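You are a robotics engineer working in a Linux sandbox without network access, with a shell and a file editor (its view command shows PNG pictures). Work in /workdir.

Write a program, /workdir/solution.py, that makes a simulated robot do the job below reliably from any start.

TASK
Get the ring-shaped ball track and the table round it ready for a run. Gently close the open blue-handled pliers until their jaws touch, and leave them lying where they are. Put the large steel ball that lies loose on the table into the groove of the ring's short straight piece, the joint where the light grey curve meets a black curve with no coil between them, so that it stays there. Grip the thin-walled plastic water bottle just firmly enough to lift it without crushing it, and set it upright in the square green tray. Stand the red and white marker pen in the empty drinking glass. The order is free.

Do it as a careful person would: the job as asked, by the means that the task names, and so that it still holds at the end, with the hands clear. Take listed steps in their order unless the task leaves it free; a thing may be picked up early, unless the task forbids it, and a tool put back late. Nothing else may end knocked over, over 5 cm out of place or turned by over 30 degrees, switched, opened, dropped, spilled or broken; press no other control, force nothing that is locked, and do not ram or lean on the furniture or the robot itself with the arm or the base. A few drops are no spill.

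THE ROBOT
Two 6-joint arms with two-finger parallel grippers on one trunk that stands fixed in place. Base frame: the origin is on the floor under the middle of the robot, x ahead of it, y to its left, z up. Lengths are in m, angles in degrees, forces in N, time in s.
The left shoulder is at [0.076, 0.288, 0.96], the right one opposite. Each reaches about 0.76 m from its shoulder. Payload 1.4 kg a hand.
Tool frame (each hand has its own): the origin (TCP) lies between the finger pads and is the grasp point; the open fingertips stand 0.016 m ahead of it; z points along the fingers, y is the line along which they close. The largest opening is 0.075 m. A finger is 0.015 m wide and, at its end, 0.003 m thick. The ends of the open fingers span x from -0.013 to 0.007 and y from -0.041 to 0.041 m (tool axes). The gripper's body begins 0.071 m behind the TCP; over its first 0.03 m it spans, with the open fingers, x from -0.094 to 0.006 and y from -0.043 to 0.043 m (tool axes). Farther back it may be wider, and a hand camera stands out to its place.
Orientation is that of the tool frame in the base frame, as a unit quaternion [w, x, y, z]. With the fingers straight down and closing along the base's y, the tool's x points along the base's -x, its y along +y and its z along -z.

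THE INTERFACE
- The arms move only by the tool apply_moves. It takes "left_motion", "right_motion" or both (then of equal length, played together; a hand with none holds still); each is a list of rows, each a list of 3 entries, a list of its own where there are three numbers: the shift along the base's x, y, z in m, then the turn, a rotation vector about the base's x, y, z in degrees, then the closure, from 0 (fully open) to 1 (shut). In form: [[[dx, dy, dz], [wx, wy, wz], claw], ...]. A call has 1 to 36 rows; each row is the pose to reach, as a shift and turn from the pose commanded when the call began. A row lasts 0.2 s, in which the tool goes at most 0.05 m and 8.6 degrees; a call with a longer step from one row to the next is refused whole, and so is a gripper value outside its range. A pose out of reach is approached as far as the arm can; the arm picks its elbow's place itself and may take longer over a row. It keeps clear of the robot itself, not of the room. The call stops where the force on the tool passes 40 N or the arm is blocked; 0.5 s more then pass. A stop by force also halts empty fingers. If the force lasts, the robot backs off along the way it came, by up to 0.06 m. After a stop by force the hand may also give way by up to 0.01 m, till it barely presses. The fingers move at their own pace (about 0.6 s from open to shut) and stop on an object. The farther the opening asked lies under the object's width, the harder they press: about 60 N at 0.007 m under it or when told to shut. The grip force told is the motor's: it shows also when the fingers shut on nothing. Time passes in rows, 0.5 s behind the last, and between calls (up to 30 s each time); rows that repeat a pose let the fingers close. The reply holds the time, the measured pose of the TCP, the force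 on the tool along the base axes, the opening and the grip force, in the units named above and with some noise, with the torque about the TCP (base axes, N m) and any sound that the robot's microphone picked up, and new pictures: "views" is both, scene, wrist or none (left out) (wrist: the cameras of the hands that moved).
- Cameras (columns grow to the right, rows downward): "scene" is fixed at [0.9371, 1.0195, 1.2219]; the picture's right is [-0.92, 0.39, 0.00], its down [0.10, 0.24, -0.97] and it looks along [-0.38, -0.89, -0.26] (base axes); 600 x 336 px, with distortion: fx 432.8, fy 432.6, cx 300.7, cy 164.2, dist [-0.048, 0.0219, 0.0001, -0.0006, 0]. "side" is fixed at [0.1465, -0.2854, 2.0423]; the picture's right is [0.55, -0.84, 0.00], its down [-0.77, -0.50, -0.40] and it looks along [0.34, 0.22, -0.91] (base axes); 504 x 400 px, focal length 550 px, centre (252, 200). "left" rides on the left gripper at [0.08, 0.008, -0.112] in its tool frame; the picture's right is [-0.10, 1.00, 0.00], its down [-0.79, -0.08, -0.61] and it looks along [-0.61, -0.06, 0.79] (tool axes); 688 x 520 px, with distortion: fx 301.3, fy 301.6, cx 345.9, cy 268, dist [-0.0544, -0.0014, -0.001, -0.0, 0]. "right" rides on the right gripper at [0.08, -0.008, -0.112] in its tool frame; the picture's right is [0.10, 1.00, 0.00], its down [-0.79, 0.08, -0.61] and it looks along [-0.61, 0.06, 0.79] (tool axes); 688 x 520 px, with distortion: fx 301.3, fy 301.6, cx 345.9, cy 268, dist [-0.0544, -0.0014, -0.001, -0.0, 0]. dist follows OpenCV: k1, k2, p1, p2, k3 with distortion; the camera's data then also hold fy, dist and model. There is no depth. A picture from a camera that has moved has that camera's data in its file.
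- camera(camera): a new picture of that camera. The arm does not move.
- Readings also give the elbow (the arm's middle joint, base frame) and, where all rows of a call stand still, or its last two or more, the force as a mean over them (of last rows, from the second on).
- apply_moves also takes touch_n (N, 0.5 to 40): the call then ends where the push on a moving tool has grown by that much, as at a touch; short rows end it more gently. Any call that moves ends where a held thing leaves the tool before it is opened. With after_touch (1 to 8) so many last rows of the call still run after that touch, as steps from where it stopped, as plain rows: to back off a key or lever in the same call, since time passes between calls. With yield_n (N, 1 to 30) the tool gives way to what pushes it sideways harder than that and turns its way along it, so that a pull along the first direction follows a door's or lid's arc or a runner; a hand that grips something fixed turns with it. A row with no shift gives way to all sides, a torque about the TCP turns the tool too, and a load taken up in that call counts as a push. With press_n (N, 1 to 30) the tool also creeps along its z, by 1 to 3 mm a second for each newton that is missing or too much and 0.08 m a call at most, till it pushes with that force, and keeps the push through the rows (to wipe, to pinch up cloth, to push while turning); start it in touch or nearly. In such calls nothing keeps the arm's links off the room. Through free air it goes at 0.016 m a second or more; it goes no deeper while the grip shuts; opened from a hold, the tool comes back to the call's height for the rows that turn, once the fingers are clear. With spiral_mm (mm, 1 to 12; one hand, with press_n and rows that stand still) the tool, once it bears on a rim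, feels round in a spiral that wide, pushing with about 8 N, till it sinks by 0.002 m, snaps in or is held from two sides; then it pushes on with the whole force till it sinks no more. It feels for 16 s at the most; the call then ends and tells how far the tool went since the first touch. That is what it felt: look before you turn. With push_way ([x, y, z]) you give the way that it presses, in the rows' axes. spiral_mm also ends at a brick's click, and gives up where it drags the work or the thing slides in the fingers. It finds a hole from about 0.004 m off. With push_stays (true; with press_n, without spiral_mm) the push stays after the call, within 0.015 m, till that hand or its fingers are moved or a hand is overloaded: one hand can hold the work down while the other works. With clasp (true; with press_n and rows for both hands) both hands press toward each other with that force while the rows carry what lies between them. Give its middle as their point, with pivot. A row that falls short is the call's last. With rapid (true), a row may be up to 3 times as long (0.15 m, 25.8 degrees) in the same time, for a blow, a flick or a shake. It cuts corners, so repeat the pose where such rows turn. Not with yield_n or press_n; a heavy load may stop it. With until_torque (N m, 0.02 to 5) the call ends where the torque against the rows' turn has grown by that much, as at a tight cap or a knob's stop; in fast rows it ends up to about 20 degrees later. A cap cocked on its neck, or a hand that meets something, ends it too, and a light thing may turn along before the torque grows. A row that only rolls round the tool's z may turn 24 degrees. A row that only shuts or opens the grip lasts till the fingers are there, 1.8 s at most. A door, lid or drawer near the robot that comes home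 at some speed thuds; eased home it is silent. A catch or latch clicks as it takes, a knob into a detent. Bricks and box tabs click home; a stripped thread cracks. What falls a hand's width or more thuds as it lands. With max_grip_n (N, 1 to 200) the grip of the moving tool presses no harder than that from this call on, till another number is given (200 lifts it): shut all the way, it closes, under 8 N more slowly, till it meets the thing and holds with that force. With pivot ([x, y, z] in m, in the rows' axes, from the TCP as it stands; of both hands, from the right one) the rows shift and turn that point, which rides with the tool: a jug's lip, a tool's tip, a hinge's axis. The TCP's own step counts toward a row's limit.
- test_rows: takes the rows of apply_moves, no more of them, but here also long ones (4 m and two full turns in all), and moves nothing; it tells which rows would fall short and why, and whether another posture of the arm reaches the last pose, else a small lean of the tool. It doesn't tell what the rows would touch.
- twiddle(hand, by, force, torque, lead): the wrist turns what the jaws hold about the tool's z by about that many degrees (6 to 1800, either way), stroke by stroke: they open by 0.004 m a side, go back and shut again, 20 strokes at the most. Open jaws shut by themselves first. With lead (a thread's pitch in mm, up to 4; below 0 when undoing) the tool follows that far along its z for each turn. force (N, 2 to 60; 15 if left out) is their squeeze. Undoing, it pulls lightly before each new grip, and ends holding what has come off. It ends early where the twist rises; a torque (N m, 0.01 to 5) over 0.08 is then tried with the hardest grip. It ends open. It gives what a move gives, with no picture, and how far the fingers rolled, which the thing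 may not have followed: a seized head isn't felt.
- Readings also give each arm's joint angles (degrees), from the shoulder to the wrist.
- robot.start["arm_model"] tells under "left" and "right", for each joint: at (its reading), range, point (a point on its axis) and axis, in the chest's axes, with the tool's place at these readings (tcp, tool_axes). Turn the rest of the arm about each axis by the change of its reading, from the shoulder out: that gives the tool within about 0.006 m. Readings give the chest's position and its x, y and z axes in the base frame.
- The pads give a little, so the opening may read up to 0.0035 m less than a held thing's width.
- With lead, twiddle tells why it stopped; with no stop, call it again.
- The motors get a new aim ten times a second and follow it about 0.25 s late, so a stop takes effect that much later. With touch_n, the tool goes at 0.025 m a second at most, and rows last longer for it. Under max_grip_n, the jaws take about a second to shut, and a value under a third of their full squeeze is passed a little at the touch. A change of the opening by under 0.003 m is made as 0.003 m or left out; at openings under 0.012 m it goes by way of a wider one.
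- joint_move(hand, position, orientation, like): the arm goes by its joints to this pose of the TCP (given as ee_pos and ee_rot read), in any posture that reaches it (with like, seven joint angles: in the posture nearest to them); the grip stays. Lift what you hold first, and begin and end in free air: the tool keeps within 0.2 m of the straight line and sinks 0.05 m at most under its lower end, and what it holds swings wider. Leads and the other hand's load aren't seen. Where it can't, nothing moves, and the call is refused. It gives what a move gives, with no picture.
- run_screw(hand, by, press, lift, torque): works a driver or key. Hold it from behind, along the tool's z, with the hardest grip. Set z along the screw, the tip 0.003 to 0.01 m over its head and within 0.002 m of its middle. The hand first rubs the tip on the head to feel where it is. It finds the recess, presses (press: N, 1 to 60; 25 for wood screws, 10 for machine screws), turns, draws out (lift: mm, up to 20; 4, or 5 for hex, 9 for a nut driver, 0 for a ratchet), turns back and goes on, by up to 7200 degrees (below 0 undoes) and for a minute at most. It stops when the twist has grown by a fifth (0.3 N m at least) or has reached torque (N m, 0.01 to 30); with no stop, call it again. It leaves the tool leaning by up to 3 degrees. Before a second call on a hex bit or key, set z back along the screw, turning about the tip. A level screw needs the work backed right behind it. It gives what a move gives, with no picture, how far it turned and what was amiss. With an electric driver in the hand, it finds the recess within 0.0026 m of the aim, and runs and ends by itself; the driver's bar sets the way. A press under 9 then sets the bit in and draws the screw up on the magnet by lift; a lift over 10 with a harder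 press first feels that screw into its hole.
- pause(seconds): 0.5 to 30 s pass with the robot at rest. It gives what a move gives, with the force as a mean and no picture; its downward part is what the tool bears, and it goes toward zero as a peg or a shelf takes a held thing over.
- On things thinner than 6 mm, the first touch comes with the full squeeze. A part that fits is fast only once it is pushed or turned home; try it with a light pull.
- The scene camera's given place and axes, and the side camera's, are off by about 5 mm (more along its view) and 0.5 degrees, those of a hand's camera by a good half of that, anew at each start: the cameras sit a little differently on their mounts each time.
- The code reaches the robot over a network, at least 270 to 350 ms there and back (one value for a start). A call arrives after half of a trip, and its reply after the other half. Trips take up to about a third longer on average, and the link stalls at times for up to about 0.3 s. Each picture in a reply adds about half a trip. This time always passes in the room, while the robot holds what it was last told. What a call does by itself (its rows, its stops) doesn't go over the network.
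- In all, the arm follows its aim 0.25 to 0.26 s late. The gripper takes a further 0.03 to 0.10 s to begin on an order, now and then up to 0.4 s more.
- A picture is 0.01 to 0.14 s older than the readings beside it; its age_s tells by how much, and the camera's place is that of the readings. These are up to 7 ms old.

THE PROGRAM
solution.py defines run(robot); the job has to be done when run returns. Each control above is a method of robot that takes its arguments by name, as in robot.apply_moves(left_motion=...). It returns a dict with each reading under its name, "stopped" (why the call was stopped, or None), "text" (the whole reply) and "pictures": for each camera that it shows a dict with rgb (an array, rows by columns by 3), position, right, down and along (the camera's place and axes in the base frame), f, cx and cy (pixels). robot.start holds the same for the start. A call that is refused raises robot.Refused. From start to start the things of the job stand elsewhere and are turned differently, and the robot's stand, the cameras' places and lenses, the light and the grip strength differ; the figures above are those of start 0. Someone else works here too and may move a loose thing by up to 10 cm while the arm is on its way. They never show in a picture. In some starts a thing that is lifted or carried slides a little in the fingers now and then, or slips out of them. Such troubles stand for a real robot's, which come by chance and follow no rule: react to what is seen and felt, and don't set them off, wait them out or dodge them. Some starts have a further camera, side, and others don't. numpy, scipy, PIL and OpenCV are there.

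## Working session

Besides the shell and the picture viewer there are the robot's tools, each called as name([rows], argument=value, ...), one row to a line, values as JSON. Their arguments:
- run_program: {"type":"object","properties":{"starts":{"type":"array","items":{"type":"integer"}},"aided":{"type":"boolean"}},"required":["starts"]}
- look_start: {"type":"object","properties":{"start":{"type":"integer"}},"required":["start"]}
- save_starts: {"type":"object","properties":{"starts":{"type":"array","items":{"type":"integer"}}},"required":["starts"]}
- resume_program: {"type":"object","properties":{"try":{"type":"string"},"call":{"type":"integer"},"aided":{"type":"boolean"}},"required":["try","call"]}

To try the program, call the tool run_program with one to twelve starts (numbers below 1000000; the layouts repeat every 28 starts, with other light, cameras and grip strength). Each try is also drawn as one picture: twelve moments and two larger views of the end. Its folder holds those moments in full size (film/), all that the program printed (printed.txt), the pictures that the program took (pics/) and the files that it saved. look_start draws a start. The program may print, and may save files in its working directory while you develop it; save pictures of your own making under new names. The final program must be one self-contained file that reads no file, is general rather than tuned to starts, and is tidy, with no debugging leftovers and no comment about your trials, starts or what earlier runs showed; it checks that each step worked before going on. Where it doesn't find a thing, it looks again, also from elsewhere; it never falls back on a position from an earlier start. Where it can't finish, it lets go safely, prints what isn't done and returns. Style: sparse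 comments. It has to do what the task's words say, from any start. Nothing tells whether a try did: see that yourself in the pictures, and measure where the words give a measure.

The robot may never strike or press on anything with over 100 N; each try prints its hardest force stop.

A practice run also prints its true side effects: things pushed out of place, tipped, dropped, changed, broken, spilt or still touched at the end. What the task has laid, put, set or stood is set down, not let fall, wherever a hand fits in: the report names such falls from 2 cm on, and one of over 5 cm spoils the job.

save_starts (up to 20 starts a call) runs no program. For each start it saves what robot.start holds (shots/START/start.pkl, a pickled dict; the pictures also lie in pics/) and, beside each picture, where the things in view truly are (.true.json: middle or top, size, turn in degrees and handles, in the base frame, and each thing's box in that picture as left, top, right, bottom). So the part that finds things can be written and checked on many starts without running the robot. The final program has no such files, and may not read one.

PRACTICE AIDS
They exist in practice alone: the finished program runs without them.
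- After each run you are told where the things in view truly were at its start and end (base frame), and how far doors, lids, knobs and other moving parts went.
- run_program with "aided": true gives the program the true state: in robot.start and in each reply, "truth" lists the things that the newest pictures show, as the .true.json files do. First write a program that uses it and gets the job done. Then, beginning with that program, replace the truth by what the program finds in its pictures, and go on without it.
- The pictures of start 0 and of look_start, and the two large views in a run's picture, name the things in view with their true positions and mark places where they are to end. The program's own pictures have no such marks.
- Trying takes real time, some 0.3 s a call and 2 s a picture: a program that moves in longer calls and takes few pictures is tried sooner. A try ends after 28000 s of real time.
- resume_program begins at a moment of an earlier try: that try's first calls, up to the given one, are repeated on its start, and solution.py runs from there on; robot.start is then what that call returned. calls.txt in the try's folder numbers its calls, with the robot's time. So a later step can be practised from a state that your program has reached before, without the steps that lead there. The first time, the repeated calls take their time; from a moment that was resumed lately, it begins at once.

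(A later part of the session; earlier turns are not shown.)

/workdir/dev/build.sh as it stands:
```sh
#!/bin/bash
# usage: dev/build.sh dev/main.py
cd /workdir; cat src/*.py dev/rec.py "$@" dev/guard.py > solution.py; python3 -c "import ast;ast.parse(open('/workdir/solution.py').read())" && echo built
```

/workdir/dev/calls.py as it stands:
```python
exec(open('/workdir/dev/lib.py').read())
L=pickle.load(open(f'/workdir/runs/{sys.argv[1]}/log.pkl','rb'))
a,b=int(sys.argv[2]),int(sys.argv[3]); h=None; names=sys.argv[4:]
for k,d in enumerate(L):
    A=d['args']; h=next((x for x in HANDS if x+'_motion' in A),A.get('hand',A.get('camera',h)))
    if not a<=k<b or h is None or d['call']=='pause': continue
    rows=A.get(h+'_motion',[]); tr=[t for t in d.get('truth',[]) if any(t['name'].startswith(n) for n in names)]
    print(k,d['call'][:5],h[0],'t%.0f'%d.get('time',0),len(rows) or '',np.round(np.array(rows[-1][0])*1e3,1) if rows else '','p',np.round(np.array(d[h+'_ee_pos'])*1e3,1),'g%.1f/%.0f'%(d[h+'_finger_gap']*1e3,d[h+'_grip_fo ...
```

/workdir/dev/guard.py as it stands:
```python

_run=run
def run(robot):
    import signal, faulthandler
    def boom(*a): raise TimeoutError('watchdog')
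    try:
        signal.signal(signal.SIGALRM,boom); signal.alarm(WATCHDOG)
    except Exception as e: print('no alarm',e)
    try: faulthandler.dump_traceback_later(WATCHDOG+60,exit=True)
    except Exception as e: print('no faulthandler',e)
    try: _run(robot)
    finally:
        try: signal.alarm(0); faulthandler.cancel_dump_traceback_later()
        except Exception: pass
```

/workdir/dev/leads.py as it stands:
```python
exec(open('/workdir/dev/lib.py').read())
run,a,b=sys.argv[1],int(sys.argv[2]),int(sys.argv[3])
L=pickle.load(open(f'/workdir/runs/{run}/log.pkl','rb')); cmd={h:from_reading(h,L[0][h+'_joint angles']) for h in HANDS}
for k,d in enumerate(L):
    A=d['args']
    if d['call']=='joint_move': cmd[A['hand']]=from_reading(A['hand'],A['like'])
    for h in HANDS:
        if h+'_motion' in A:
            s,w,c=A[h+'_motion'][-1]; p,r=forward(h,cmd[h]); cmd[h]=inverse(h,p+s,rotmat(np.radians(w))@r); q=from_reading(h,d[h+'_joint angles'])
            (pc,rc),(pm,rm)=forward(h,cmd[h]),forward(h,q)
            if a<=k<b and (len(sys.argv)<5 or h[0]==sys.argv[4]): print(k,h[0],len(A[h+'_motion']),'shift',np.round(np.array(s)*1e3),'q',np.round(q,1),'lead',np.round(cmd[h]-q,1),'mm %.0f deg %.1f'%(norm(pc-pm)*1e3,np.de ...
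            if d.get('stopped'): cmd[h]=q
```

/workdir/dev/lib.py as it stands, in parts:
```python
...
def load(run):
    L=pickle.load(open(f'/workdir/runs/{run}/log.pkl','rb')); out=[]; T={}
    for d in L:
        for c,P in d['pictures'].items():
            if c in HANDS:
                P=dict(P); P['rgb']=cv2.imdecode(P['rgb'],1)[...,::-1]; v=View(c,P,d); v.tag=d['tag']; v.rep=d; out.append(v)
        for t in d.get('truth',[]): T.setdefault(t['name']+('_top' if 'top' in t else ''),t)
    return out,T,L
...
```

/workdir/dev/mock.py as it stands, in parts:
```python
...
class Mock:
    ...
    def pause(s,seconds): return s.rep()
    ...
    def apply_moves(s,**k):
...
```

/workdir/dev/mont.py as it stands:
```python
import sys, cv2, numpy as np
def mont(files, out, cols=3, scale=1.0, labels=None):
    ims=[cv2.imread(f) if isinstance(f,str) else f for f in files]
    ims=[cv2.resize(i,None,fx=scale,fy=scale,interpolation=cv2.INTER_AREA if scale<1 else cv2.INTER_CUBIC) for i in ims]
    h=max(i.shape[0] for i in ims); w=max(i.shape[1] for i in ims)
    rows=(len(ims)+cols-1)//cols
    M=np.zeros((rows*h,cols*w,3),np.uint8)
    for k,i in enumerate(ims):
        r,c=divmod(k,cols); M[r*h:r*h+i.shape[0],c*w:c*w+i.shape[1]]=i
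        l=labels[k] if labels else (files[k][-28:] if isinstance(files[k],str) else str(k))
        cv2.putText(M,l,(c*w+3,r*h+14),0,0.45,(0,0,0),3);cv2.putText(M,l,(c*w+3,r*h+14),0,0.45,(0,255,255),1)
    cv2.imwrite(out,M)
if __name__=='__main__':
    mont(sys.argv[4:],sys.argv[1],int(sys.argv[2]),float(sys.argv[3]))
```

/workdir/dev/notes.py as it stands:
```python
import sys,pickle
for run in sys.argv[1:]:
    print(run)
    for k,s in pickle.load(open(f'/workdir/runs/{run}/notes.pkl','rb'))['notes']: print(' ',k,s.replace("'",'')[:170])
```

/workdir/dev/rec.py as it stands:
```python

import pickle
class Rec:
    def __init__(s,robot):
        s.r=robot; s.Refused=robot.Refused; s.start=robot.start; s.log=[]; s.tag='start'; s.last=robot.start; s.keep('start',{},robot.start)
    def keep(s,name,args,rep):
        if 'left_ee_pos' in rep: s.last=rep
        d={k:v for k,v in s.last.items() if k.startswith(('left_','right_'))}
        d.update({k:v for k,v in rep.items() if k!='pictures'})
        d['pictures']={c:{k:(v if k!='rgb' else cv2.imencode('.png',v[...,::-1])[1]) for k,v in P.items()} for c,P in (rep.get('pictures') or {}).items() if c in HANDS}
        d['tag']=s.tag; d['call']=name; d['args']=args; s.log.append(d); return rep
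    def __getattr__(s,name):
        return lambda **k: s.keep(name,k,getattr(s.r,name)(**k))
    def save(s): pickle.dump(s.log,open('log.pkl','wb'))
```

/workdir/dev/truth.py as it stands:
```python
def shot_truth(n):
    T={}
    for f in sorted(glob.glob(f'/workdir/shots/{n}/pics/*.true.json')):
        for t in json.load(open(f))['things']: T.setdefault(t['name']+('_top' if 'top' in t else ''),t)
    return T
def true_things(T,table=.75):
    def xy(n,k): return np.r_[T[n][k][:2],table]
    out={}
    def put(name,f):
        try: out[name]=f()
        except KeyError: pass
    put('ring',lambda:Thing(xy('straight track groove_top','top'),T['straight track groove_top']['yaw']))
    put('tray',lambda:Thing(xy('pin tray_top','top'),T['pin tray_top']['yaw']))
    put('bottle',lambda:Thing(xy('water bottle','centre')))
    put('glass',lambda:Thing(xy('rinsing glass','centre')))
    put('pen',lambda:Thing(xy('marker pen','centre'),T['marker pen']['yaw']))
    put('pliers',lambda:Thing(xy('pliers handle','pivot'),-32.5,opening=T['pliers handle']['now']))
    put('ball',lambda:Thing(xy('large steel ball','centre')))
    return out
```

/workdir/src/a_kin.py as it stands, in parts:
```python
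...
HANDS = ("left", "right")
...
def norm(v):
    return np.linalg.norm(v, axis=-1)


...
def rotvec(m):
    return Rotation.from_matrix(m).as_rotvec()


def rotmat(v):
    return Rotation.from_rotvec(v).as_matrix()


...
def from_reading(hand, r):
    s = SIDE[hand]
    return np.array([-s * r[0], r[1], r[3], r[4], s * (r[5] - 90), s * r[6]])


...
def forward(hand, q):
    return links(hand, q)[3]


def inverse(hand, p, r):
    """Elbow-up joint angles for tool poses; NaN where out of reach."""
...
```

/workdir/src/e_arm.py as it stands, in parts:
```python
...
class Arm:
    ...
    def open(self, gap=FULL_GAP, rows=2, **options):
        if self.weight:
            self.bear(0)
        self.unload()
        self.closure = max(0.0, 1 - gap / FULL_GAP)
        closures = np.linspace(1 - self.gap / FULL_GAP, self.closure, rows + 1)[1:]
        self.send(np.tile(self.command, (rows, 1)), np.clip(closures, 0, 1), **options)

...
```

```bash
cd /workdir; cat dev/restore.py; cat dev/mock.py
```

```text
def restore(b,run,k):
    job=Job(b); L=pickle.load(open(f'/workdir/runs/{run}/log.pkl','rb')); V=[]
    for d in L[:k+1]:
        A=d['args']
        for c,P in d['pictures'].items():
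            if d['tag'] in('view','round'): P=dict(P); P['rgb']=cv2.imdecode(P['rgb'],1)[...,::-1]; v=View(c,P,d); v.tag=d['tag']; V.append(v)
        if d['call']=='joint_move': job.arms[A['hand']].command=from_reading(A['hand'],A['like'])
        for h,a in job.arms.items():
            if h+'_motion' in A:
                s,w,a.closure=A[h+'_motion'][-1]; p,r=forward(h,a.command); a.command=inverse(h,p+s,rotmat(np.radians(w))@r)
                if d.get('stopped'): a.command=from_reading(h,d[h+'_joint angles'])
    C=Calibration.__new__(Calibration); C.errors,C.table,P=pickle.load(open(f'/workdir/runs/{run}/cal.pkl','rb')); C.views=[v for v in V if v.tag=='view'][-14:]
    for v,(a,r) in zip(C.views,P): v.at,v.axes,v.errors=a,r,C.errors[v.hand]
    job.calibration=C; R=[v for v in V if v.tag=='round'][-4:]
    for v in R: C.locate(v)
    for h,a in job.arms.items(): a.errors=C.errors[h]
    job.things={n:t for n in KINDS if (t:=find(n,R,np.array([.6,0,C.table]),.33))}
    return job
def tru(job,name): return [(t.get('centre',t.get('top')),t.get('now',t.get('tilt',t.get('yaw')))) for t in job.reading['truth'] if t['name']==name]
# kinematic mock: perfect arms, perception replaced by truth. usage: mock.py tasks starts...
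exec(open('/workdir/dev/lib.py').read()); exec(open('/workdir/dev/truth.py').read())
import types
class Mock:
    class Refused(Exception): pass
    def __init__(s,n):
        s.start=pickle.load(open(f'/workdir/shots/{n}/start.pkl','rb')); s.st={k:v for k,v in s.start.items() if k!='pictures'}
        s.st.update(stopped=None); s.q={h:from_reading(h,s.st[h+'_joint angles']) for h in HANDS}; s.n=0; s.rows=0; s.width=0; s.trace=[]
    def rep(s):
        s.n+=1
        for h in HANDS: s.st[h+'_joint angles']=to_reading(h,s.q[h]); s.st[h+'_ee_pos']=forward(h,s.q[h])[0].tolist()
        return dict(s.st,pictures={})
    def joint_move(s,hand,position,orientation,like): s.q[hand]=from_reading(hand,like); return s.rep()
    def pause(s,seconds): return s.rep()
    def camera(s,camera): return dict(pictures={camera:s.start['pictures'][camera]})
    def apply_moves(s,**k):
        for h in HANDS:
            rows=k.get(h+'_motion')
            if not rows: continue
            assert 1<=len(rows)<=36,len(rows)
            p0,r0=forward(h,s.q[h]); pl,rl=p0,r0
            for d,w,c in rows:
                p,r=p0+d,rotmat(np.radians(w))@r0
                assert norm(p-pl)<=.05 and np.degrees(norm(rotvec(r@rl.T)))<=8.6 and 0<=c<=1,(p-pl,np.degrees(norm(rotvec(r@rl.T))),c)
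                pl,rl=p,r; q=inverse(h,p,r); s.rows+=1
                if slack(q)<-2: print('   ROW SHORT',q)
                if np.isfinite(q).all(): s.q[h]=q
                s.trace.append((h,s.q[h]))
            s.st[h+'_finger_gap']=max(FULL_GAP*(1-c),s.width if c>.87 else 0); s.st[h+'_grip_force']=6*(c>.87)
        return s.rep()

beside_lid=lambda v,b: np.zeros(3)
bottle_slid=pen_slid=lambda *a: False
tray_in_place=lambda *a: True
find_standing_pen=lambda views,glass: Thing(glass.at,0)
Arm.look=lambda self,at_load=False: None
def mock_round(job):
    for a in job.arms.values(): a.park()
    T=job.things
    if 'standing pen' in T: T.pop('pen',None)
    if 'ball' in T and norm(T['ball'].at-T['ring'].at)<.02: T['seated ball']=Thing(T.pop('ball').at+.05*UP)
Job.look_round=mock_round
Job.confirm=lambda s,name,view,p,r:(p,r)
def wrap(step,done,do,w):
    def f(job):
        m=job.robot; t=time.time(); m.width=w; c=m.n; rows=m.rows; m.note=''
        try:
            do(job)
            if do==close_pliers: job.things['pliers'].opening=0
        finally: OUT.append('%s %s%.0fs'%(do.__name__[:11],m.note,time.time()-t))
    STEPS[step]=(done,f)
for (step,(done,do)),w in zip(list(STEPS.items()),(.009,.018,.064,.018)): wrap(step,done,do,w)
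_ch=cheapest
def cheapest(costs,what):
    k=_ch(costs,what); M.note+='%s%.1f '%('lr'[k[0]] if len(k)>1 else '',np.min(costs)); return k
def mock_cal(job):
    job.calibration=types.SimpleNamespace(table=.75,errors={h:ARM_USUAL for h in HANDS},locate=lambda v:None)
    job.things=true_things(shot_truth(job.robot.k)); job.on_table=[t.at[:2].copy() for t in job.things.values()]
    if SHAKE: shake(job)
Job.calibrate=mock_cal
SHAKE=int(os.environ.get('SHAKE',0))
def shake(job):
    rnd=np.random.default_rng(job.robot.k+100*SHAKE); name=rnd.choice(['ball','pen','glass','bottle','tray','pliers']); t=job.things[name]; at=t.at.copy()
    R={'ball':.012,'pen':.012,'glass':.04,'bottle':.032,'tray':.06,'pliers':.03}[name]
    for _ in range(200):
        t.at=at+rnd.uniform(.04,.1)*level(rnd.uniform(0,360))
        pts=np.array([t.point(x,0,.005) for x in {'pen':(-.06,-.03,0,.03,.06),'pliers':(-.07,-.03,.02)}.get(name,(0,))])
        d=min(s(pts).min() for s in job.solids(but=['table',name]))
        if d>R+.02 and t.at[0]>job.on_table[5][0]-.01 and t.at[1]>-.27 and norm(t.at-job.things['tray'].at)>.08*(name!='tray')-1e-9: break
    OUT.append(f'[{name} {(t.at-at)[:2].round(2)}]')
if __name__=='__main__':
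  for n in map(int,sys.argv[1:] or range(28)):
    M=Mock(n); M.k=n; OUT=[]; _p=print; print=lambda *a:OUT.append(' '.join(map(str,a)))
    try: run(M)
    finally: print=_p; print(n,' | '.join(OUT),'calls',M.n,flush=True)
```

```bash
cd /workdir; OMP_NUM_THREADS=1 python3 dev/leads.py 015_start115 186 220 r; echo; OMP_NUM_THREADS=1 python3 dev/leads.py 015_start115 262 280 r;  echo; OMP_NUM_THREADS=1 python3 dev/leads.py 015_start115 390 406 r; OMP_NUM_THREADS=1 python3 dev/calls.py 015_start115 205 222 bottle water
```

```text
186 r 22 shift [ 397.  245. -120.] q [  8.5  51.9  85.6 -42.3  18.5   4.2] lead [ 0.   1.  -0.5 -0.7  0.7  0.2] mm 5 deg 0.8 F [-6. -1.  2.] 
192 r 6 shift [23. 14. -3.] q [  9.5  57.2  75.7 -38.2  17.8   3.5] lead [ 0.2  1.  -0.8  0.3 -0.2 -0.5] mm 7 deg 0.8 F [-6. -1.  2.] 
195 r 2 shift [-1.  4. -1.] q [  9.7  57.5  75.3 -38.2  17.9   3.1] lead [ 0.1  1.  -0.8  0.6  0.5 -0.5] mm 8 deg 1.2 F [-7. -2.  2.] 
199 r 6 shift [22. 10. -1.] q [ 10.5  63.2  64.6 -33.   16.8   2.7] lead [ 0.1  0.7 -0.8  0.5 -0.1 -0.3] mm 5 deg 0.6 F [-8. -2.  2.] 
201 r 4 shift [ 1.  2. 19.] q [ 10.6  62.9  63.5 -32.   17.2   2.9] lead [ 0.  -0.3 -0.3  0.   0.4  0.3] mm 6 deg 0.8 F [-3. -1.  2.] 
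203 r 3 shift [  0.  -8. -14.] q [ 10.4  63.1  63.8 -32.8  17.    2.9] lead [-0.2  0.3  0.3 -0.1 -0.1  0.4] mm 6 deg 0.6 F [ 8.  1. -0.] 
206 r 3 shift [-2.  6.  7.] q [ 10.5  63.   63.9 -32.7  17.4   3.1] lead [ 0.1 -0.3  0.2  0.2  0.   0.2] mm 1 deg 0.2 F [ 1.  1. -1.] 
210 r 6 shift [19. 10. -9.] q [ 11.1  68.5  52.9 -27.2  16.2   2.7] lead [ 0.2  1.  -0.9  0.6 -0.2 -0.2] mm 8 deg 0.8 F [-15.  -2.   3.] 
213 r 2 shift [-1.  4. -1.] q [ 11.2  68.6  52.5 -26.8  16.5   2.8] lead [ 0.2  1.3 -1.2  0.9  0.4 -0.4] mm 10 deg 1.3 F [-7. -3.  2.] 
215 r 4 shift [0. 0. 0.] q [ 11.2  68.8  51.9 -26.4  16.4   2.8] lead [ 0.2  1.1 -0.6  0.5  0.5 -0.4] mm 11 deg 1.4 F [-4. -1.  1.] 
216 r 4 shift [0. 0. 0.] q [ 11.2  68.8  51.9 -26.4  16.4   2.8] lead [ 0.2  1.1 -0.6  0.5  0.5 -0.4] mm 11 deg 1.4 F [-4. -1.  1.] 
217 r 12 shift [ 6.  1. 39.] q [ 11.1  69.4  50.7 -26.1  16.5   2.6] lead [ 0.3 -1.  -0.4 -3.   0.5 -0.2] mm 28 deg 4.3 F [10.  2. -0.] : the arm was blocked; th
219 r 6 shift [-2. -0. 48.] q [ 11.2  66.3  51.3 -18.7  16.1   2.9] lead [ 0.1 -1.9 -1.6 -1.7 -0.1  0.2] mm 45 deg 5.3 F [10.  2. -5.] 

262 r 6 shift [24.  1.  3.] q [ 20.6  61.1  67.5 -34.6 -21.7  -7.8] lead [-0.2  1.  -0.7  0.5 -0.1  0.2] mm 9 deg 0.9 F [-11.  -2.   2.] 
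264 r 2 shift [ 0. -1. -4.] q [ 20.6  61.7  66.5 -33.4 -22.   -7.8] lead [-0.1  0.8 -0.2 -0.  -0.3  0.2] mm 9 deg 0.8 F [-8. -3.  1.] 
268 r 5 shift [21.  2.  1.] q [ 20.   67.   56.5 -29.2 -21.1  -7.7] lead [-0.3  0.7 -0.6  0.7  0.4  0.3] mm 7 deg 0.9 F [-9. -3.  1.] 
270 r 3 shift [ 2. -4. 15.] q [ 19.8  66.6  55.3 -27.4 -21.3  -7.5] lead [-0.2 -0.1  0.2 -0.4 -0.2  0.2] mm 3 deg 0.5 F [-3. -1.  0.] 
272 r 3 shift [ -3.   5. -15.] q [ 20.   67.1  55.7 -28.5 -21.3  -7.8] lead [ 0.   0.3  0.8 -0.4 -0.2  0. ] mm 9 deg 0.7 F [ 0. -0.  1.] 
274 r 4 shift [0. 0. 0.] q [ 20.   67.1  55.7 -28.6 -21.6  -7.7] lead [ 0.   0.3  0.8 -0.3  0.1 -0.1] mm 9 deg 0.7 F [-0. -0.  1.] 
275 r 4 shift [0. 0. 0.] q [ 20.   67.1  55.7 -28.6 -21.6  -7.7] lead [ 0.   0.3  0.8 -0.3  0.1 -0.1] mm 9 deg 0.7 F [1. 0. 0.] 
276 r 12 shift [ 5.  2. 38.] q [ 20.1  66.8  56.3 -29.4 -21.7  -7.6] lead [-0.1 -0.8 -0.8 -2.7  0.2 -0.2] mm 28 deg 4.4 F [-12.  -4.  -0.] 
277 r 12 shift [-1. -0. 61.] q [ 20.   64.5  55.  -21.  -21.6  -7.8] lead [ 0.  -3.5 -1.8 -6.1  0.1 -0. ] mm 82 deg 11.3 F [ 2.  1. -1.] : the arm was blocked; th
279 r 9 shift [ 8. -1. 68.] q [ 19.8  63.8  52.7 -18.5 -21.1  -7.4] lead [-0.2 -2.7 -0.  -4.3  0.1  0.1] mm 51 deg 7.0 F [ 2.  1. -1.]  the arm was blocked; the

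390 r 14 shift [298.  78. -62.] q [-10.8  34.4  73.4  27.5  32.5  10.6] lead [ 0.2  0.8 -0.4 -0.6  0.6  0.5] mm 5 deg 1.0 F [-10.   3.  -1.] 
391 r 14 shift [102. 136. -76.] q [ -2.4  67.6  55.5 -20.3  63.5  21. ] lead [ 0.2  0.7 -0.5  0.6  0.5  0.2] mm 6 deg 0.9 F [-16.   0.   2.] 
397 r 6 shift [18. 18. -1.] q [ -0.5  73.   45.6 -16.3  61.   18.7] lead [ 0.2  0.9 -1.6  0.6 -0.2 -0.3] mm 3 deg 0.2 F [-15.  -0.   3.] 
402 r 6 shift [ 9. 24.  0.] q [  1.4  77.2  40.5 -13.5  59.6  17.1] lead [ 0.5  1.9 -6.6  1.7 -0.5 -0.5] mm 22 deg 2.6 F [-2. -0. -1.]  the force on the tool pa
404 r 4 shift [0. 0. 0.] q [  1.4  78.6  40.  -12.5  59.5  17.1] lead [ 0.  -1.4  0.5 -1.   0.1 -0. ] mm 15 deg 1.9 F [ 7.  1. -4.] 
405 r 8 shift [-16. -45.  28.] q [ -2.6  68.1  53.1 -18.8  63.5  21.1] lead [-0.4 -0.8  2.2 -0.4  0.2 -0.1] mm 7 deg 1.0 F [16. -1. -4.] 
206 apply r t482 3 [-1.7  5.6  6.6] p [ 755.9 -122.5  919.4] g74.9/0 F [ 1  1 -1]  [([0.798, -0.12, 0.856], 0)] 
209 camer l t0   p [ 466.1  -30.1 1053.6] g74.9/0 F [-1  2  1]  [([0.798, -0.12, 0.856], 0)] 
210 apply r t487 6 [19.   9.6 -9.3] p [ 774.2 -115.3  919.1] g74.9/0 F [-15  -2   3]  [([0.798, -0.12, 0.856], 0)] 
213 apply r t491 2 [-0.9  3.9 -1.2] p [ 774.1 -112.6  920.1] g74.9/0 F [-7 -3  2]  [([0.798, -0.12, 0.856], 0)] 
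215 apply r t495 4 [0. 0. 0.] p [ 775.  -113.   920.4] g62.7/10 F [-4 -1  1]  [([0.797, -0.118, 0.857], 1)] 
216 apply r t497 4 [0. 0. 0.] p [ 775.  -113.   920.4] g62.7/10 F [-4 -1  1]  [([0.797, -0.118, 0.857], 1)] 
217 apply r t500 12 [ 5.7  1.3 39.1] p [ 777.3 -112.9  921.4] g62.7/9 F [10  2  0] stopped in row 12 (right hand): the arm was blocked; the commanded pose is now the measured one [([0.797, -0.117, 0.857], 1)] 
218 apply l t502 4 [0. 0. 0.] p [ 466.2  -29.8 1053. ] g74.9/0 F [-1  0 -1]  [([0.797, -0.117, 0.857], 1)] 
219 apply r t504 6 [-2.2 -0.2 48.5] p [ 768.9 -115.   926.3] g62.7/9 F [10  2 -5]  [([0.787, -0.12, 0.857], 1)] 
220 apply r t507 10 [  2.3   4.4 -27.2] p [ 771.5 -111.7  922.9] g62.7/9 F [ 5  0 -2]  [([0.791, -0.117, 0.857], 1)] 
```

```bash
cd /workdir; ls runs; cat > dev/t_block.py <<'E'
exec(open('/workdir/dev/lib.py').read())
for run in sys.argv[1:]:
    try: L=pickle.load(open(f'/workdir/runs/{run}/log.pkl','rb'))
    except Exception as e: continue
    cmd={h:from_reading(h,L[0][h+'_joint angles']) for h in HANDS}
    for k,d in enumerate(L):
        A=d['args']
        if d['call']=='joint_move': cmd[A['hand']]=from_reading(A['hand'],A['like'])
        for h in HANDS:
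            if h+'_motion' in A:
                q0=from_reading(h,L[k-1][h+'_joint angles']); pm0,rm0=forward(h,q0)
                s,w,c=A[h+'_motion'][-1]; p,r=forward(h,cmd[h]); cmd[h]=inverse(h,p+s,rotmat(np.radians(w))@r); q=from_reading(h,d[h+'_joint angles'])
                (pc,rc),(pm,rm)=forward(h,cmd[h]),forward(h,q)
                if norm(pc-pm)>.026 or d.get('stopped'):
                    print(run[4:],k,h[0],len(A[h+'_motion']),'cmd',np.round(np.array(s)*1e3).astype(int),'got',np.round((pm-pm0)*1e3).astype(int),'lead %.0f>%.0f'%(norm(p-pm0)*1e3,norm(pc-pm)*1e3),'deg %.1f'%np.degrees(norm(rotvec(rc@rm.T))),'dt %.1f'%(d['time']-L[k-1].get('time',0)),(d.get('stopped') or '')[8:18]+(d.get('stopped') or '')[31:55])
                if d.get('stopped'): cmd[h]=q
E
OMP_NUM_THREADS=1 python3 dev/t_block.py 015_start112 015_start115 015_start119 015_start122 015_start126 015_start133
```

```text
003_start0
004_start0
004_start1
004_start4
005_start0
005_start1
006_start0
007_start0
008_start11
008_start16
008_start17
008_start18
008_start2
008_start21
008_start3
008_start5
008_start6
008_start7
009_start3
010_start3
011_start1
012_start2
012_start4
012_start5
013_start2
014_start5
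015_start112
015_start115
015_start119
015_start122
015_start126
015_start133
start112 218 r 12 cmd [-1  0 59] got [ 4  0 55] lead 25>27 deg 1.8 dt 3.1 in row 10  the held thing left the
start112 273 r 12 cmd [ 1  0 61] got [-2  0 30] lead 22>53 deg 6.8 dt 3.3 
start112 275 r 3 cmd [-1 -2  7] got [ 1 -2  7] lead 53>53 deg 7.1 dt 1.5 
start112 279 r 17 cmd [-139   56  -21] got [-139   53   -8] lead 51>39 deg 6.2 dt 665.0 
start115 217 r 12 cmd [ 6  1 39] got [2 0 1] lead 11>28 deg 4.3 dt 3.9 in row 12  the arm was blocked; th
start115 219 r 6 cmd [-2  0 48] got [-8 -2  4] lead 0>45 deg 5.3 dt 2.2 
start115 222 r 3 cmd [ 0 -2 10] got [1 0 1] lead 21>29 deg 3.7 dt 1.5 
start115 224 r 3 cmd [-1 -1  1] got [-1  0 -4] lead 28>33 deg 3.8 dt 1.9 in row 3 (the arm was blocked; the
start115 276 r 12 cmd [ 5  2 38] got [-1  1  2] lead 9>28 deg 4.4 dt 3.2 
start115 277 r 12 cmd [-1  0 61] got [-5 -3  6] lead 28>82 deg 11.3 dt 3.7 in row 12  the arm was blocked; th
start115 279 r 9 cmd [ 8 -1 68] got [ 3  0 18] lead 0>51 deg 7.0 dt 3.3 in row 9 (the arm was blocked; the
start115 284 r 14 cmd [-288  -62  167] got [-282  -60  177] lead 15>26 deg 4.7 dt 4.7 
start115 402 r 6 cmd [ 9 24  0] got [  0  21 -24] lead 5>22 deg 2.6 dt 956.6 in row 6 (the force on the tool pa
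start115 445 r 6 cmd [ 9 23 -3] got [ -1  20 -39] lead 5>35 deg 3.5 dt 1073.7 in row 6 (the force on the tool pa
start115 452 r 3 cmd [-5  1  0] got [-6  1  2] lead 25>26 deg 3.5 dt 1.4 
start115 454 r 3 cmd [  1  -2 -35] got [ -1  -3 -33] lead 26>28 deg 3.2 dt 1.4 
start115 500 r 7 cmd [  9  25 -18] got [ -3  19 -44] lead 2>31 deg 3.6 dt 1208.2 in row 7 (the force on the tool pa
start115 509 r 3 cmd [  0  -1 -29] got [ -2   0 -24] lead 23>28 deg 3.7 dt 1.4 
start115 555 r 6 cmd [11 21  6] got [  1  17 -23] lead 9>22 deg 2.2 dt 1341.7 in row 6 (the force on the tool pa
start119 208 r 12 cmd [ 8  2 38] got [1 1 1] lead 8>30 deg 4.0 dt 3.3 
start119 209 r 11 cmd [-1  0 52] got [-4 -1 24] lead 30>59 deg 7.1 dt 3.0 
start119 211 r 4 cmd [ 1  1 18] got [ 3  1 17] lead 57>58 deg 7.4 dt 1.7 
start119 215 r 23 cmd [-212   -7  -31] got [-214   -7  -10] lead 56>36 deg 6.3 dt 503.3 
start122 205 r 11 cmd [ 0  0 53] got [-2  0 34] lead 16>35 deg 5.3 dt 3.1 
start122 207 r 2 cmd [-2  1  6] got [ 1  1 11] lead 35>30 deg 4.7 dt 1.3 
start122 216 r 4 cmd [ 8 -1 16] got [4 0 3] lead 13>26 deg 5.0 dt 1.7 
start126 201 r 12 cmd [ 7  1 32] got [ 1 -1  4] lead 7>36 deg 5.5 dt 3.2 
start126 202 r 8 cmd [-2  0 37] got [-2  0 23] lead 36>50 deg 6.2 dt 2.5 
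start126 204 r 3 cmd [ 1  0 15] got [ 1  0 14] lead 49>50 deg 6.7 dt 1.4 
start126 208 r 19 cmd [-169   11  -22] got [-168   10   -5] lead 50>33 deg 5.6 dt 499.8 
start133 88 r 2 cmd [0 0 0] got [-1  0  0] lead 7>7 deg 0.5 dt 1.8 in row 2 (the held thing left the 
start133 198 r 12 cmd [ 6  3 41] got [0 1 2] lead 9>31 deg 4.7 dt 3.3 
start133 199 r 11 cmd [-2 -1 56] got [-2 -2 30] lead 31>56 deg 6.9 dt 3.2 
start133 202 r 3 cmd [0 2 9] got [0 1 6] lead 55>58 deg 7.6 dt 1.7 
start133 207 r 14 cmd [-80 -84 -20] got [-79 -82  -8] lead 57>45 deg 6.9 dt 503.0 
start133 208 r 14 cmd [-83 -83 -10] got [-85 -82  -2] lead 45>37 deg 6.9 dt 3.8 
start133 211 r 3 cmd [1 0 7] got [ 0 -2  7] lead 37>38 deg 5.8 dt 510.6 
```

```bash
cd /workdir; sed -n 214,226p runs/015_start115/calls.txt | cut -c1-200; OMP_NUM_THREADS=1 python3 - <<'E'
import pickle
L=pickle.load(open('runs/015_start115/log.pkl','rb'))
for k in (217,402): print(L[k]['text'][:900]); print()
E
for r in 112 119 122 126 133; do python3 dev/notes.py 015_start$r | sed -n 2p; done; OMP_NUM_THREADS=1 python3 dev/leads.py 015_start119 200 216 r
```

```text
214 492.6 s pause
215 495.0 s apply_moves
216 496.6 s apply_moves
217 500.5 s apply_moves
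218 502.1 s apply_moves
219 504.3 s apply_moves
220 507.1 s apply_moves
221 508.4 s pause
222 509.9 s apply_moves
223 511.2 s pause
224 513.1 s apply_moves
225 514.7 s apply_moves
226 517.6 s apply_moves
time: 500.5
left_ee_pos: [0.4662, -0.0298, 1.053]
left_ee_rot: [0.213, -0.368, 0.753, -0.502]
left_wrist_force: [0.7, -1.0, 0.1]
left_wrist_torque: [0.01, -0.05, -0.01]
left_finger_gap: 0.0749
left_grip_force: 0.1
left_joint angles: [31.6, 9.9, 0.0, 110.2, -5.9, 81.4, 89.3]
left_elbow: [0.1159, 0.2659, 1.22]
right_ee_pos: [0.7773, -0.1129, 0.9214]
right_ee_rot: [0.665, -0.183, 0.707, 0.154]
right_wrist_force: [9.7, 1.6, -0.3]
right_wrist_torque: [0.04, 0.09, 0.01]
right_finger_gap: 0.0627
right_grip_force: 9.0
right_joint angles: [11.1, 69.4, 0.0, 50.7, -26.1, 73.5, -2.6]
right_elbow: [0.3221, -0.2481, 1.0532]
right joints allow a turn about the tool's z of: [120.0, -110.0]
chest position: [-0.0001, -0.0, 0.9599]
chest axes: [[1.0, 0.0, 0.0], [0.0, 1.0, 0.0], [0.0, 0.0, 1.0]]
stops so far: 1
stopped in row 12 (right hand): the arm was blocked; the commanded pose is now the measured one

time: 956.6
left_ee_pos: [0.5126, -0.1168, 1.0221]
left_ee_rot: [0.296, -0.498, 0.671, -0.463]
left_wrist_force: [0.0, 0.1, 0.4]
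left_wrist_torque: [-0.02, 0.01, -0.01]
left_finger_gap: 0.0749
left_grip_force: 0.0
left_joint angles: [44.7, 29.1, 0.0, 91.8, -5.6, 111.9, 104.0]
left_elbow: [0.165, 0.1959, 1.1909]
right_ee_pos: [0.7326, -0.1466, 0.8752]
right_ee_rot: [0.581, -0.412, 0.627, 0.316]
right_wrist_force: [-2.1, -0.1, -0.6]
right_wrist_torque: [-0.33, 0.42, -0.06]
right_finger_gap: 0.0749
right_grip_force: 0.0
right_joint angles: [1.4, 77.2, 0.0, 40.5, -13.5, 30.4, -17.1]
right_elbow: [0.3372, -0.293, 1.018]
right joints allow a turn about the tool's z of: [20.0, -100.0]
chest position: [-0.0002, -0.0, 0.9599]
chest axes: [[1.0, 0.0, 0.0001], [0.0, 1.0, 0.0], [-0.0001, 0.0, 1.0]]
stops so far: 5, the hardest at 40 N
stopped in row 6 (right hand): the force on the tool passed its l

  52 support 1047 table 0.7474 [[-0.2, 0.4, 0.7, -0.0, -0.4, 6.3], [0.3, 0.6, 1.0, -3.1, -1.5, -3.1]]
  53 support 794 table 0.7489 [[-0.5, -0.0, 0.7, 3.1, 2.0, -2.5], [0.5, 0.2, 0.4, -2.2, -1.2, 0.8]]
  52 support 968 table 0.7466 [[-0.4, 0.2, 0.7, -1.7, 1.5, 0.1], [0.5, 0.4, 0.7, -3.4, -1.4, -0.2]]
  51 support 1669 table 0.7478 [[-0.2, 0.0, 0.2, -4.0, 1.0, 0.3], [0.2, -0.2, 0.6, 1.8, 0.2, -1.3]]
  51 support 965 table 0.7494 [[-0.2, -0.2, 0.4, -0.4, -0.7, 2.3], [0.3, 0.0, 0.3, 2.9, -1.8, 0.2]]
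200 r 6 shift [20. 14.  1.] q [  8.6  72.6  52.5 -24.2  22.1   2.9] lead [ 0.3  0.9 -0.7  0.6 -0.5 -0. ] mm 9 deg 0.9 F [-10.  -1.   1.] 
204 r 5 shift [18. 10.  1.] q [  9.4  80.1  37.2 -16.3  20.9   3. ] lead [ 0.2  1.2 -1.6  1.  -0.3 -0.2] mm 7 deg 0.7 F [-8. -2.  2.] 
206 r 4 shift [0. 0. 0.] q [  9.4  80.8  35.3 -14.9  20.8   2.9] lead [ 0.2  0.5  0.3 -0.4 -0.2 -0.1] mm 8 deg 0.5 F [2. 0. 1.] 
207 r 4 shift [0. 0. 0.] q [  9.4  80.8  35.3 -14.9  20.8   2.9] lead [ 0.2  0.5  0.3 -0.4 -0.2 -0.1] mm 8 deg 0.5 F [ 1. -0.  1.] 
208 r 12 shift [ 8.  2. 38.] q [  9.5  80.9  35.7 -16.4  20.7   2.7] lead [ 0.1 -1.  -1.1 -1.9  0.1  0.1] mm 30 deg 4.0 F [-4. -1. -3.] 
209 r 11 shift [-1. -0. 52.] q [  9.5  77.   36.3 -10.9  20.6   2.7] lead [ 0.1 -2.8 -1.4 -3.   0.2  0.1] mm 59 deg 7.1 F [-3. -1. -5.] 
211 r 4 shift [ 1.  1. 18.] q [  9.5  76.1  35.7 -11.5  20.8   2.8] lead [ 0.1 -2.7 -1.  -3.7  0.3  0. ] mm 58 deg 7.4 F [-7. -2. -4.] 
215 r 23 shift [-212.   -7.  -31.] q [ 13.8  32.1 123.  -53.   16.5   2.4] lead [ 0.1 -1.8 -0.2 -4.4 -0.3 -0.4] mm 36 deg 6.3 F [ 4.  0. -4.] 
```

```bash
cd /workdir
cat > dev/z1.py <<'E'
WATCHDOG=900
def run(robot):
    def mv(tag,zs,**o):
        rep=robot.apply_moves(right_motion=[[[0,0,z/1000],[0,0,0],1.0] for z in zs],**o)
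        b=[t for t in rep['truth'] if 'bottle' in t['name'] and 'centre' in t]
        print(tag,len(zs),'t',rep['time'],'z',np.round(np.array(rep['right_ee_pos'])*1e3),'F',np.round(rep['right_wrist_force']),b[0]['centre'] if b else '',(rep['stopped'] or '')[8:55]); return rep
    for n,zs in enumerate([np.linspace(0,100,37)[1:]]):
        mv('slow',zs)
    mv('still',[0]*10); mv('still',[0]*2)
    mv('down',np.linspace(0,-20,7)[1:]); mv('still',[0]*10)
    mv('fast',[20,45,70,90]); mv('still',[0]*2); mv('still',[0]*10); mv('step',[1,2,3]); mv('step',[3,6,9])
    mv('down',np.linspace(0,-30,7)[1:]); mv('still',[0]*10)
E
dev/build.sh dev/z1.py
```

```text
built
```

resume_program(try="015_start115", call=216, aided=true)

```text
start 115: the program ran to its end; ended at 529 s after 12 calls; force stops 1, the hardest at 40 N; side effects: water bottle is still touched; picture: runs/016_start115/film.png
truly, at the start (base frame, m): pliers handle middle [0.445, -0.044, 0.755], turned to 25.0 degrees (shut 0.0, open 30.0); large steel ball middle [0.569, 0.059, 0.759], turned 5.0 degrees; straight track groove top [0.69, 0.156, 0.791], turned -10.0 degrees; water bottle middle [0.798, -0.12, 0.856], turned 150.0 degrees; pin tray top [0.636, -0.198, 0.752], turned -135.0 degrees; marker pen middle [0.578, -0.11, 0.759], turned -156.0 degrees; rinsing glass middle [0.703, -0.001, 0.796], turned -139.0 degrees; long-nose pliers middle [0.481, -0.014, 0.755], turned -45.0 degrees; speckled track curve middle [0.589, 0.231, 0.787], turned -135.0 degrees; steel ball middle [0.549, 0.341, 0.798], turned -135.0 degrees
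truly, at the end (base frame, m): pliers handle middle [0.444, -0.032, 0.755], turned to -0.0 degrees (shut 0.0, open 30.0); large steel ball middle [0.688, 0.163, 0.809], turned -13.0 degrees; straight track groove top [0.691, 0.161, 0.791], turned -9.0 degrees; water bottle middle [0.744, -0.123, 0.859], turned 139.0 degrees; pin tray top [0.636, -0.198, 0.752], turned -135.0 degrees; marker pen middle [0.578, -0.11, 0.759], turned -156.0 degrees; rinsing glass middle [0.703, -0.001, 0.796], turned -139.0 degrees; lid middle [0.766, -0.127, 0.96], turned 139.0 degrees; pin tray middle [0.636, -0.198, 0.76], turned -135.0 degrees; tare button middle [0.935, -0.083, 0.775], slid to -0.0 (shut 0.0, open 0.002); long-nose pliers middle [0.474, -0.017, 0.755], turned -35.0 degrees; parts scale middle [1.011, -0.092, 0.764], turned -135.0 degrees; straight track piece middle [0.69, 0.157, 0.781], turned -9.0 degrees; scale power button middle [1.003, -0.016, 0.775], slid to -0.0 (shut 0.0, open 0.002); silver track curve middle [0.809, 0.192, 0.786], turned -135.0 degrees; speckled track curve middle [0.589, 0.231, 0.787], turned -135.0 degrees
truly, parts that move: pliers handle turns from 0 (shut) to 30 (open) degrees: 25 at the start, -0 to 25 on the way, -0 at the end; tare button slides from 0 (shut) to 2 (open) mm: -0 at the start, -0 to -0 on the way, -0 at the end; scale power button slides from 0 (shut) to 2 (open) mm: -0 at the start, -0 to -0 on the way, -0 at the end
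slow 36 t 504.7 z [ 769. -114.  975.] F [-11.  -2.  -4.] [0.778, -0.12, 0.905] 
still 10 t 507.5 z [ 769. -114.  975.] F [-9. -3. -4.] [0.778, -0.12, 0.905] 
still 2 t 508.7 z [ 769. -114.  975.] F [-8. -1. -4.] [0.778, -0.12, 0.905] 
down 6 t 511.3 z [ 764. -116.  924.] F [-2. -0. -1.] [0.771, -0.122, 0.858] in row 6 (right hand): the arm was blocked; the
still 10 t 514.6 z [ 764. -116.  923.] F [4. 1. 1.] [0.77, -0.122, 0.858] in row 10 (right hand): the arm was blocked; th
fast 4 t 516.8 z [ 745. -120.  932.] F [-4. -1. -4.] [0.734, -0.127, 0.858] in row 4 (right hand): the force on the tool pa
still 2 t 518.6 z [ 741. -120.  917.] F [ 5.  2. -0.] [0.735, -0.127, 0.858] in row 2 (right hand): the arm was blocked; the
still 10 t 521.4 z [ 741. -120.  917.] F [5. 1. 0.] [0.735, -0.127, 0.858] 
step 3 t 522.8 z [ 740. -120.  917.] F [-1. -0. -0.] [0.734, -0.127, 0.858] 
step 3 t 524.3 z [ 735. -122.  918.] F [-13.  -3.  -3.] [0.727, -0.129, 0.858] 
down 6 t 526.3 z [ 747. -118.  916.] F [1. 1. 2.] [0.744, -0.123, 0.859] 
still 10 t 529.1 z [ 747. -118.  916.] F [6. 2. 2.] [0.744, -0.123, 0.859]
```

```bash
cd /workdir; cat > dev/z1.py <<'E'
WATCHDOG=900
def run(robot):
    def show(tag,rep):
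        b=[t for t in rep['truth'] if 'bottle' in t['name'] and 'centre' in t]
        print(tag,'t',rep['time'],np.round(np.array(rep['right_ee_pos'])*1e3).astype(int),np.round(from_reading('right',rep['right_joint angles'])[1:4],1),'F',np.round(rep['right_wrist_force']).astype(int),b[0]['centre'][2] if b else '',(rep['stopped'] or '')[8:55]); return rep
    def mv(tag,zs,**o): return show(tag,robot.apply_moves(right_motion=[[[0,0,z/1000],[0,0,0],1.0] for z in zs],**o))
    mv('slow',np.linspace(0,100,37)[1:])
    for n in range(12):
        if mv('dn%d'%n,[-1.5,-3])['stopped']: break
    show('pause',robot.pause(seconds=1)); show('pause',robot.pause(seconds=1))
    for n in range(14):
        if mv('up%d'%n,[3,6])['stopped']: break
    show('pause',robot.pause(seconds=1))
    show('open',robot.apply_moves(right_motion=[[[0,0,0],[0,0,0],0.0]]*5))
E
dev/build.sh dev/z1.py
```

```text
built
```

resume_program(try="015_start115", call=216, aided=true)

```text
start 115: the program ran to its end; ended at 517 s after 8 calls; force stops 0; side effects: water bottle is still touched; picture: runs/017_start115/film.png
truly, at the start (base frame, m): pliers handle middle [0.445, -0.044, 0.755], turned to 25.0 degrees (shut 0.0, open 30.0); large steel ball middle [0.569, 0.059, 0.759], turned 5.0 degrees; straight track groove top [0.69, 0.156, 0.791], turned -10.0 degrees; water bottle middle [0.798, -0.12, 0.856], turned 150.0 degrees; pin tray top [0.636, -0.198, 0.752], turned -135.0 degrees; marker pen middle [0.578, -0.11, 0.759], turned -156.0 degrees; rinsing glass middle [0.703, -0.001, 0.796], turned -139.0 degrees; long-nose pliers middle [0.481, -0.014, 0.755], turned -45.0 degrees; speckled track curve middle [0.589, 0.231, 0.787], turned -135.0 degrees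; steel ball middle [0.549, 0.341, 0.798], turned -135.0 degrees
truly, at the end (base frame, m): pliers handle middle [0.444, -0.032, 0.755], turned to -0.0 degrees (shut 0.0, open 30.0); large steel ball middle [0.688, 0.163, 0.809], turned -13.0 degrees; straight track groove top [0.691, 0.161, 0.791], turned -9.0 degrees; water bottle middle [0.751, -0.124, 0.857], turned 140.0 degrees; pin tray top [0.636, -0.198, 0.752], turned -135.0 degrees; marker pen middle [0.578, -0.11, 0.759], turned -156.0 degrees; rinsing glass middle [0.703, -0.001, 0.796], turned -139.0 degrees; lid middle [0.753, -0.128, 0.961], turned 140.0 degrees; pin tray middle [0.636, -0.198, 0.76], turned -135.0 degrees; tare button middle [0.935, -0.083, 0.775], slid to -0.0 (shut 0.0, open 0.002); parts scale middle [1.011, -0.092, 0.764], turned -135.0 degrees; long-nose pliers middle [0.474, -0.017, 0.755], turned -35.0 degrees; scale power button middle [1.003, -0.016, 0.775], slid to -0.0 (shut 0.0, open 0.002); straight track piece middle [0.69, 0.157, 0.781], turned -9.0 degrees; silver track curve middle [0.809, 0.192, 0.786], turned -135.0 degrees; speckled track curve middle [0.589, 0.231, 0.787], turned -135.0 degrees
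truly, parts that move: pliers handle turns from 0 (shut) to 30 (open) degrees: 25 at the start, -0 to 25 on the way, -0 at the end; tare button slides from 0 (shut) to 2 (open) mm: -0 at the start, -0 to -0 on the way, -0 at the end; scale power button slides from 0 (shut) to 2 (open) mm: -0 at the start, -0 to -0 on the way, -0 at the end
slow t 504.7 [ 769 -114  975] [64.2 42.7 -6.1] F [-11  -2  -4] 0.905 
dn0 t 505.9 [ 770 -114  976] [64.5 41.9 -5.9] F [11  3 -2] 0.906 
dn1 t 507.6 [ 764 -116  949] [65.3 42.8 -3.3] F [0 0 0] 0.881 in row 2 (right hand): the arm was blocked; the
pause t 509.4 [ 764 -116  949] [65.3 42.8 -3.3] F [ 0  1 -1] 0.881 
pause t 511.3 [ 764 -116  948] [65.3 42.8 -3.3] F [ 0  0 -1] 0.881 
up0 t 513.0 [ 758 -118  930] [65.7 43.2 -0.4] F [ 1  0 -1] 0.863 in row 2 (right hand): the arm was blocked; the
pause t 514.8 [ 758 -118  929] [65.7 43.2 -0.4] F [3 0 0] 0.863 
open t 516.9 [ 762 -117  935] [66.  43.  -2.3] F [9 3 0] 0.857
```

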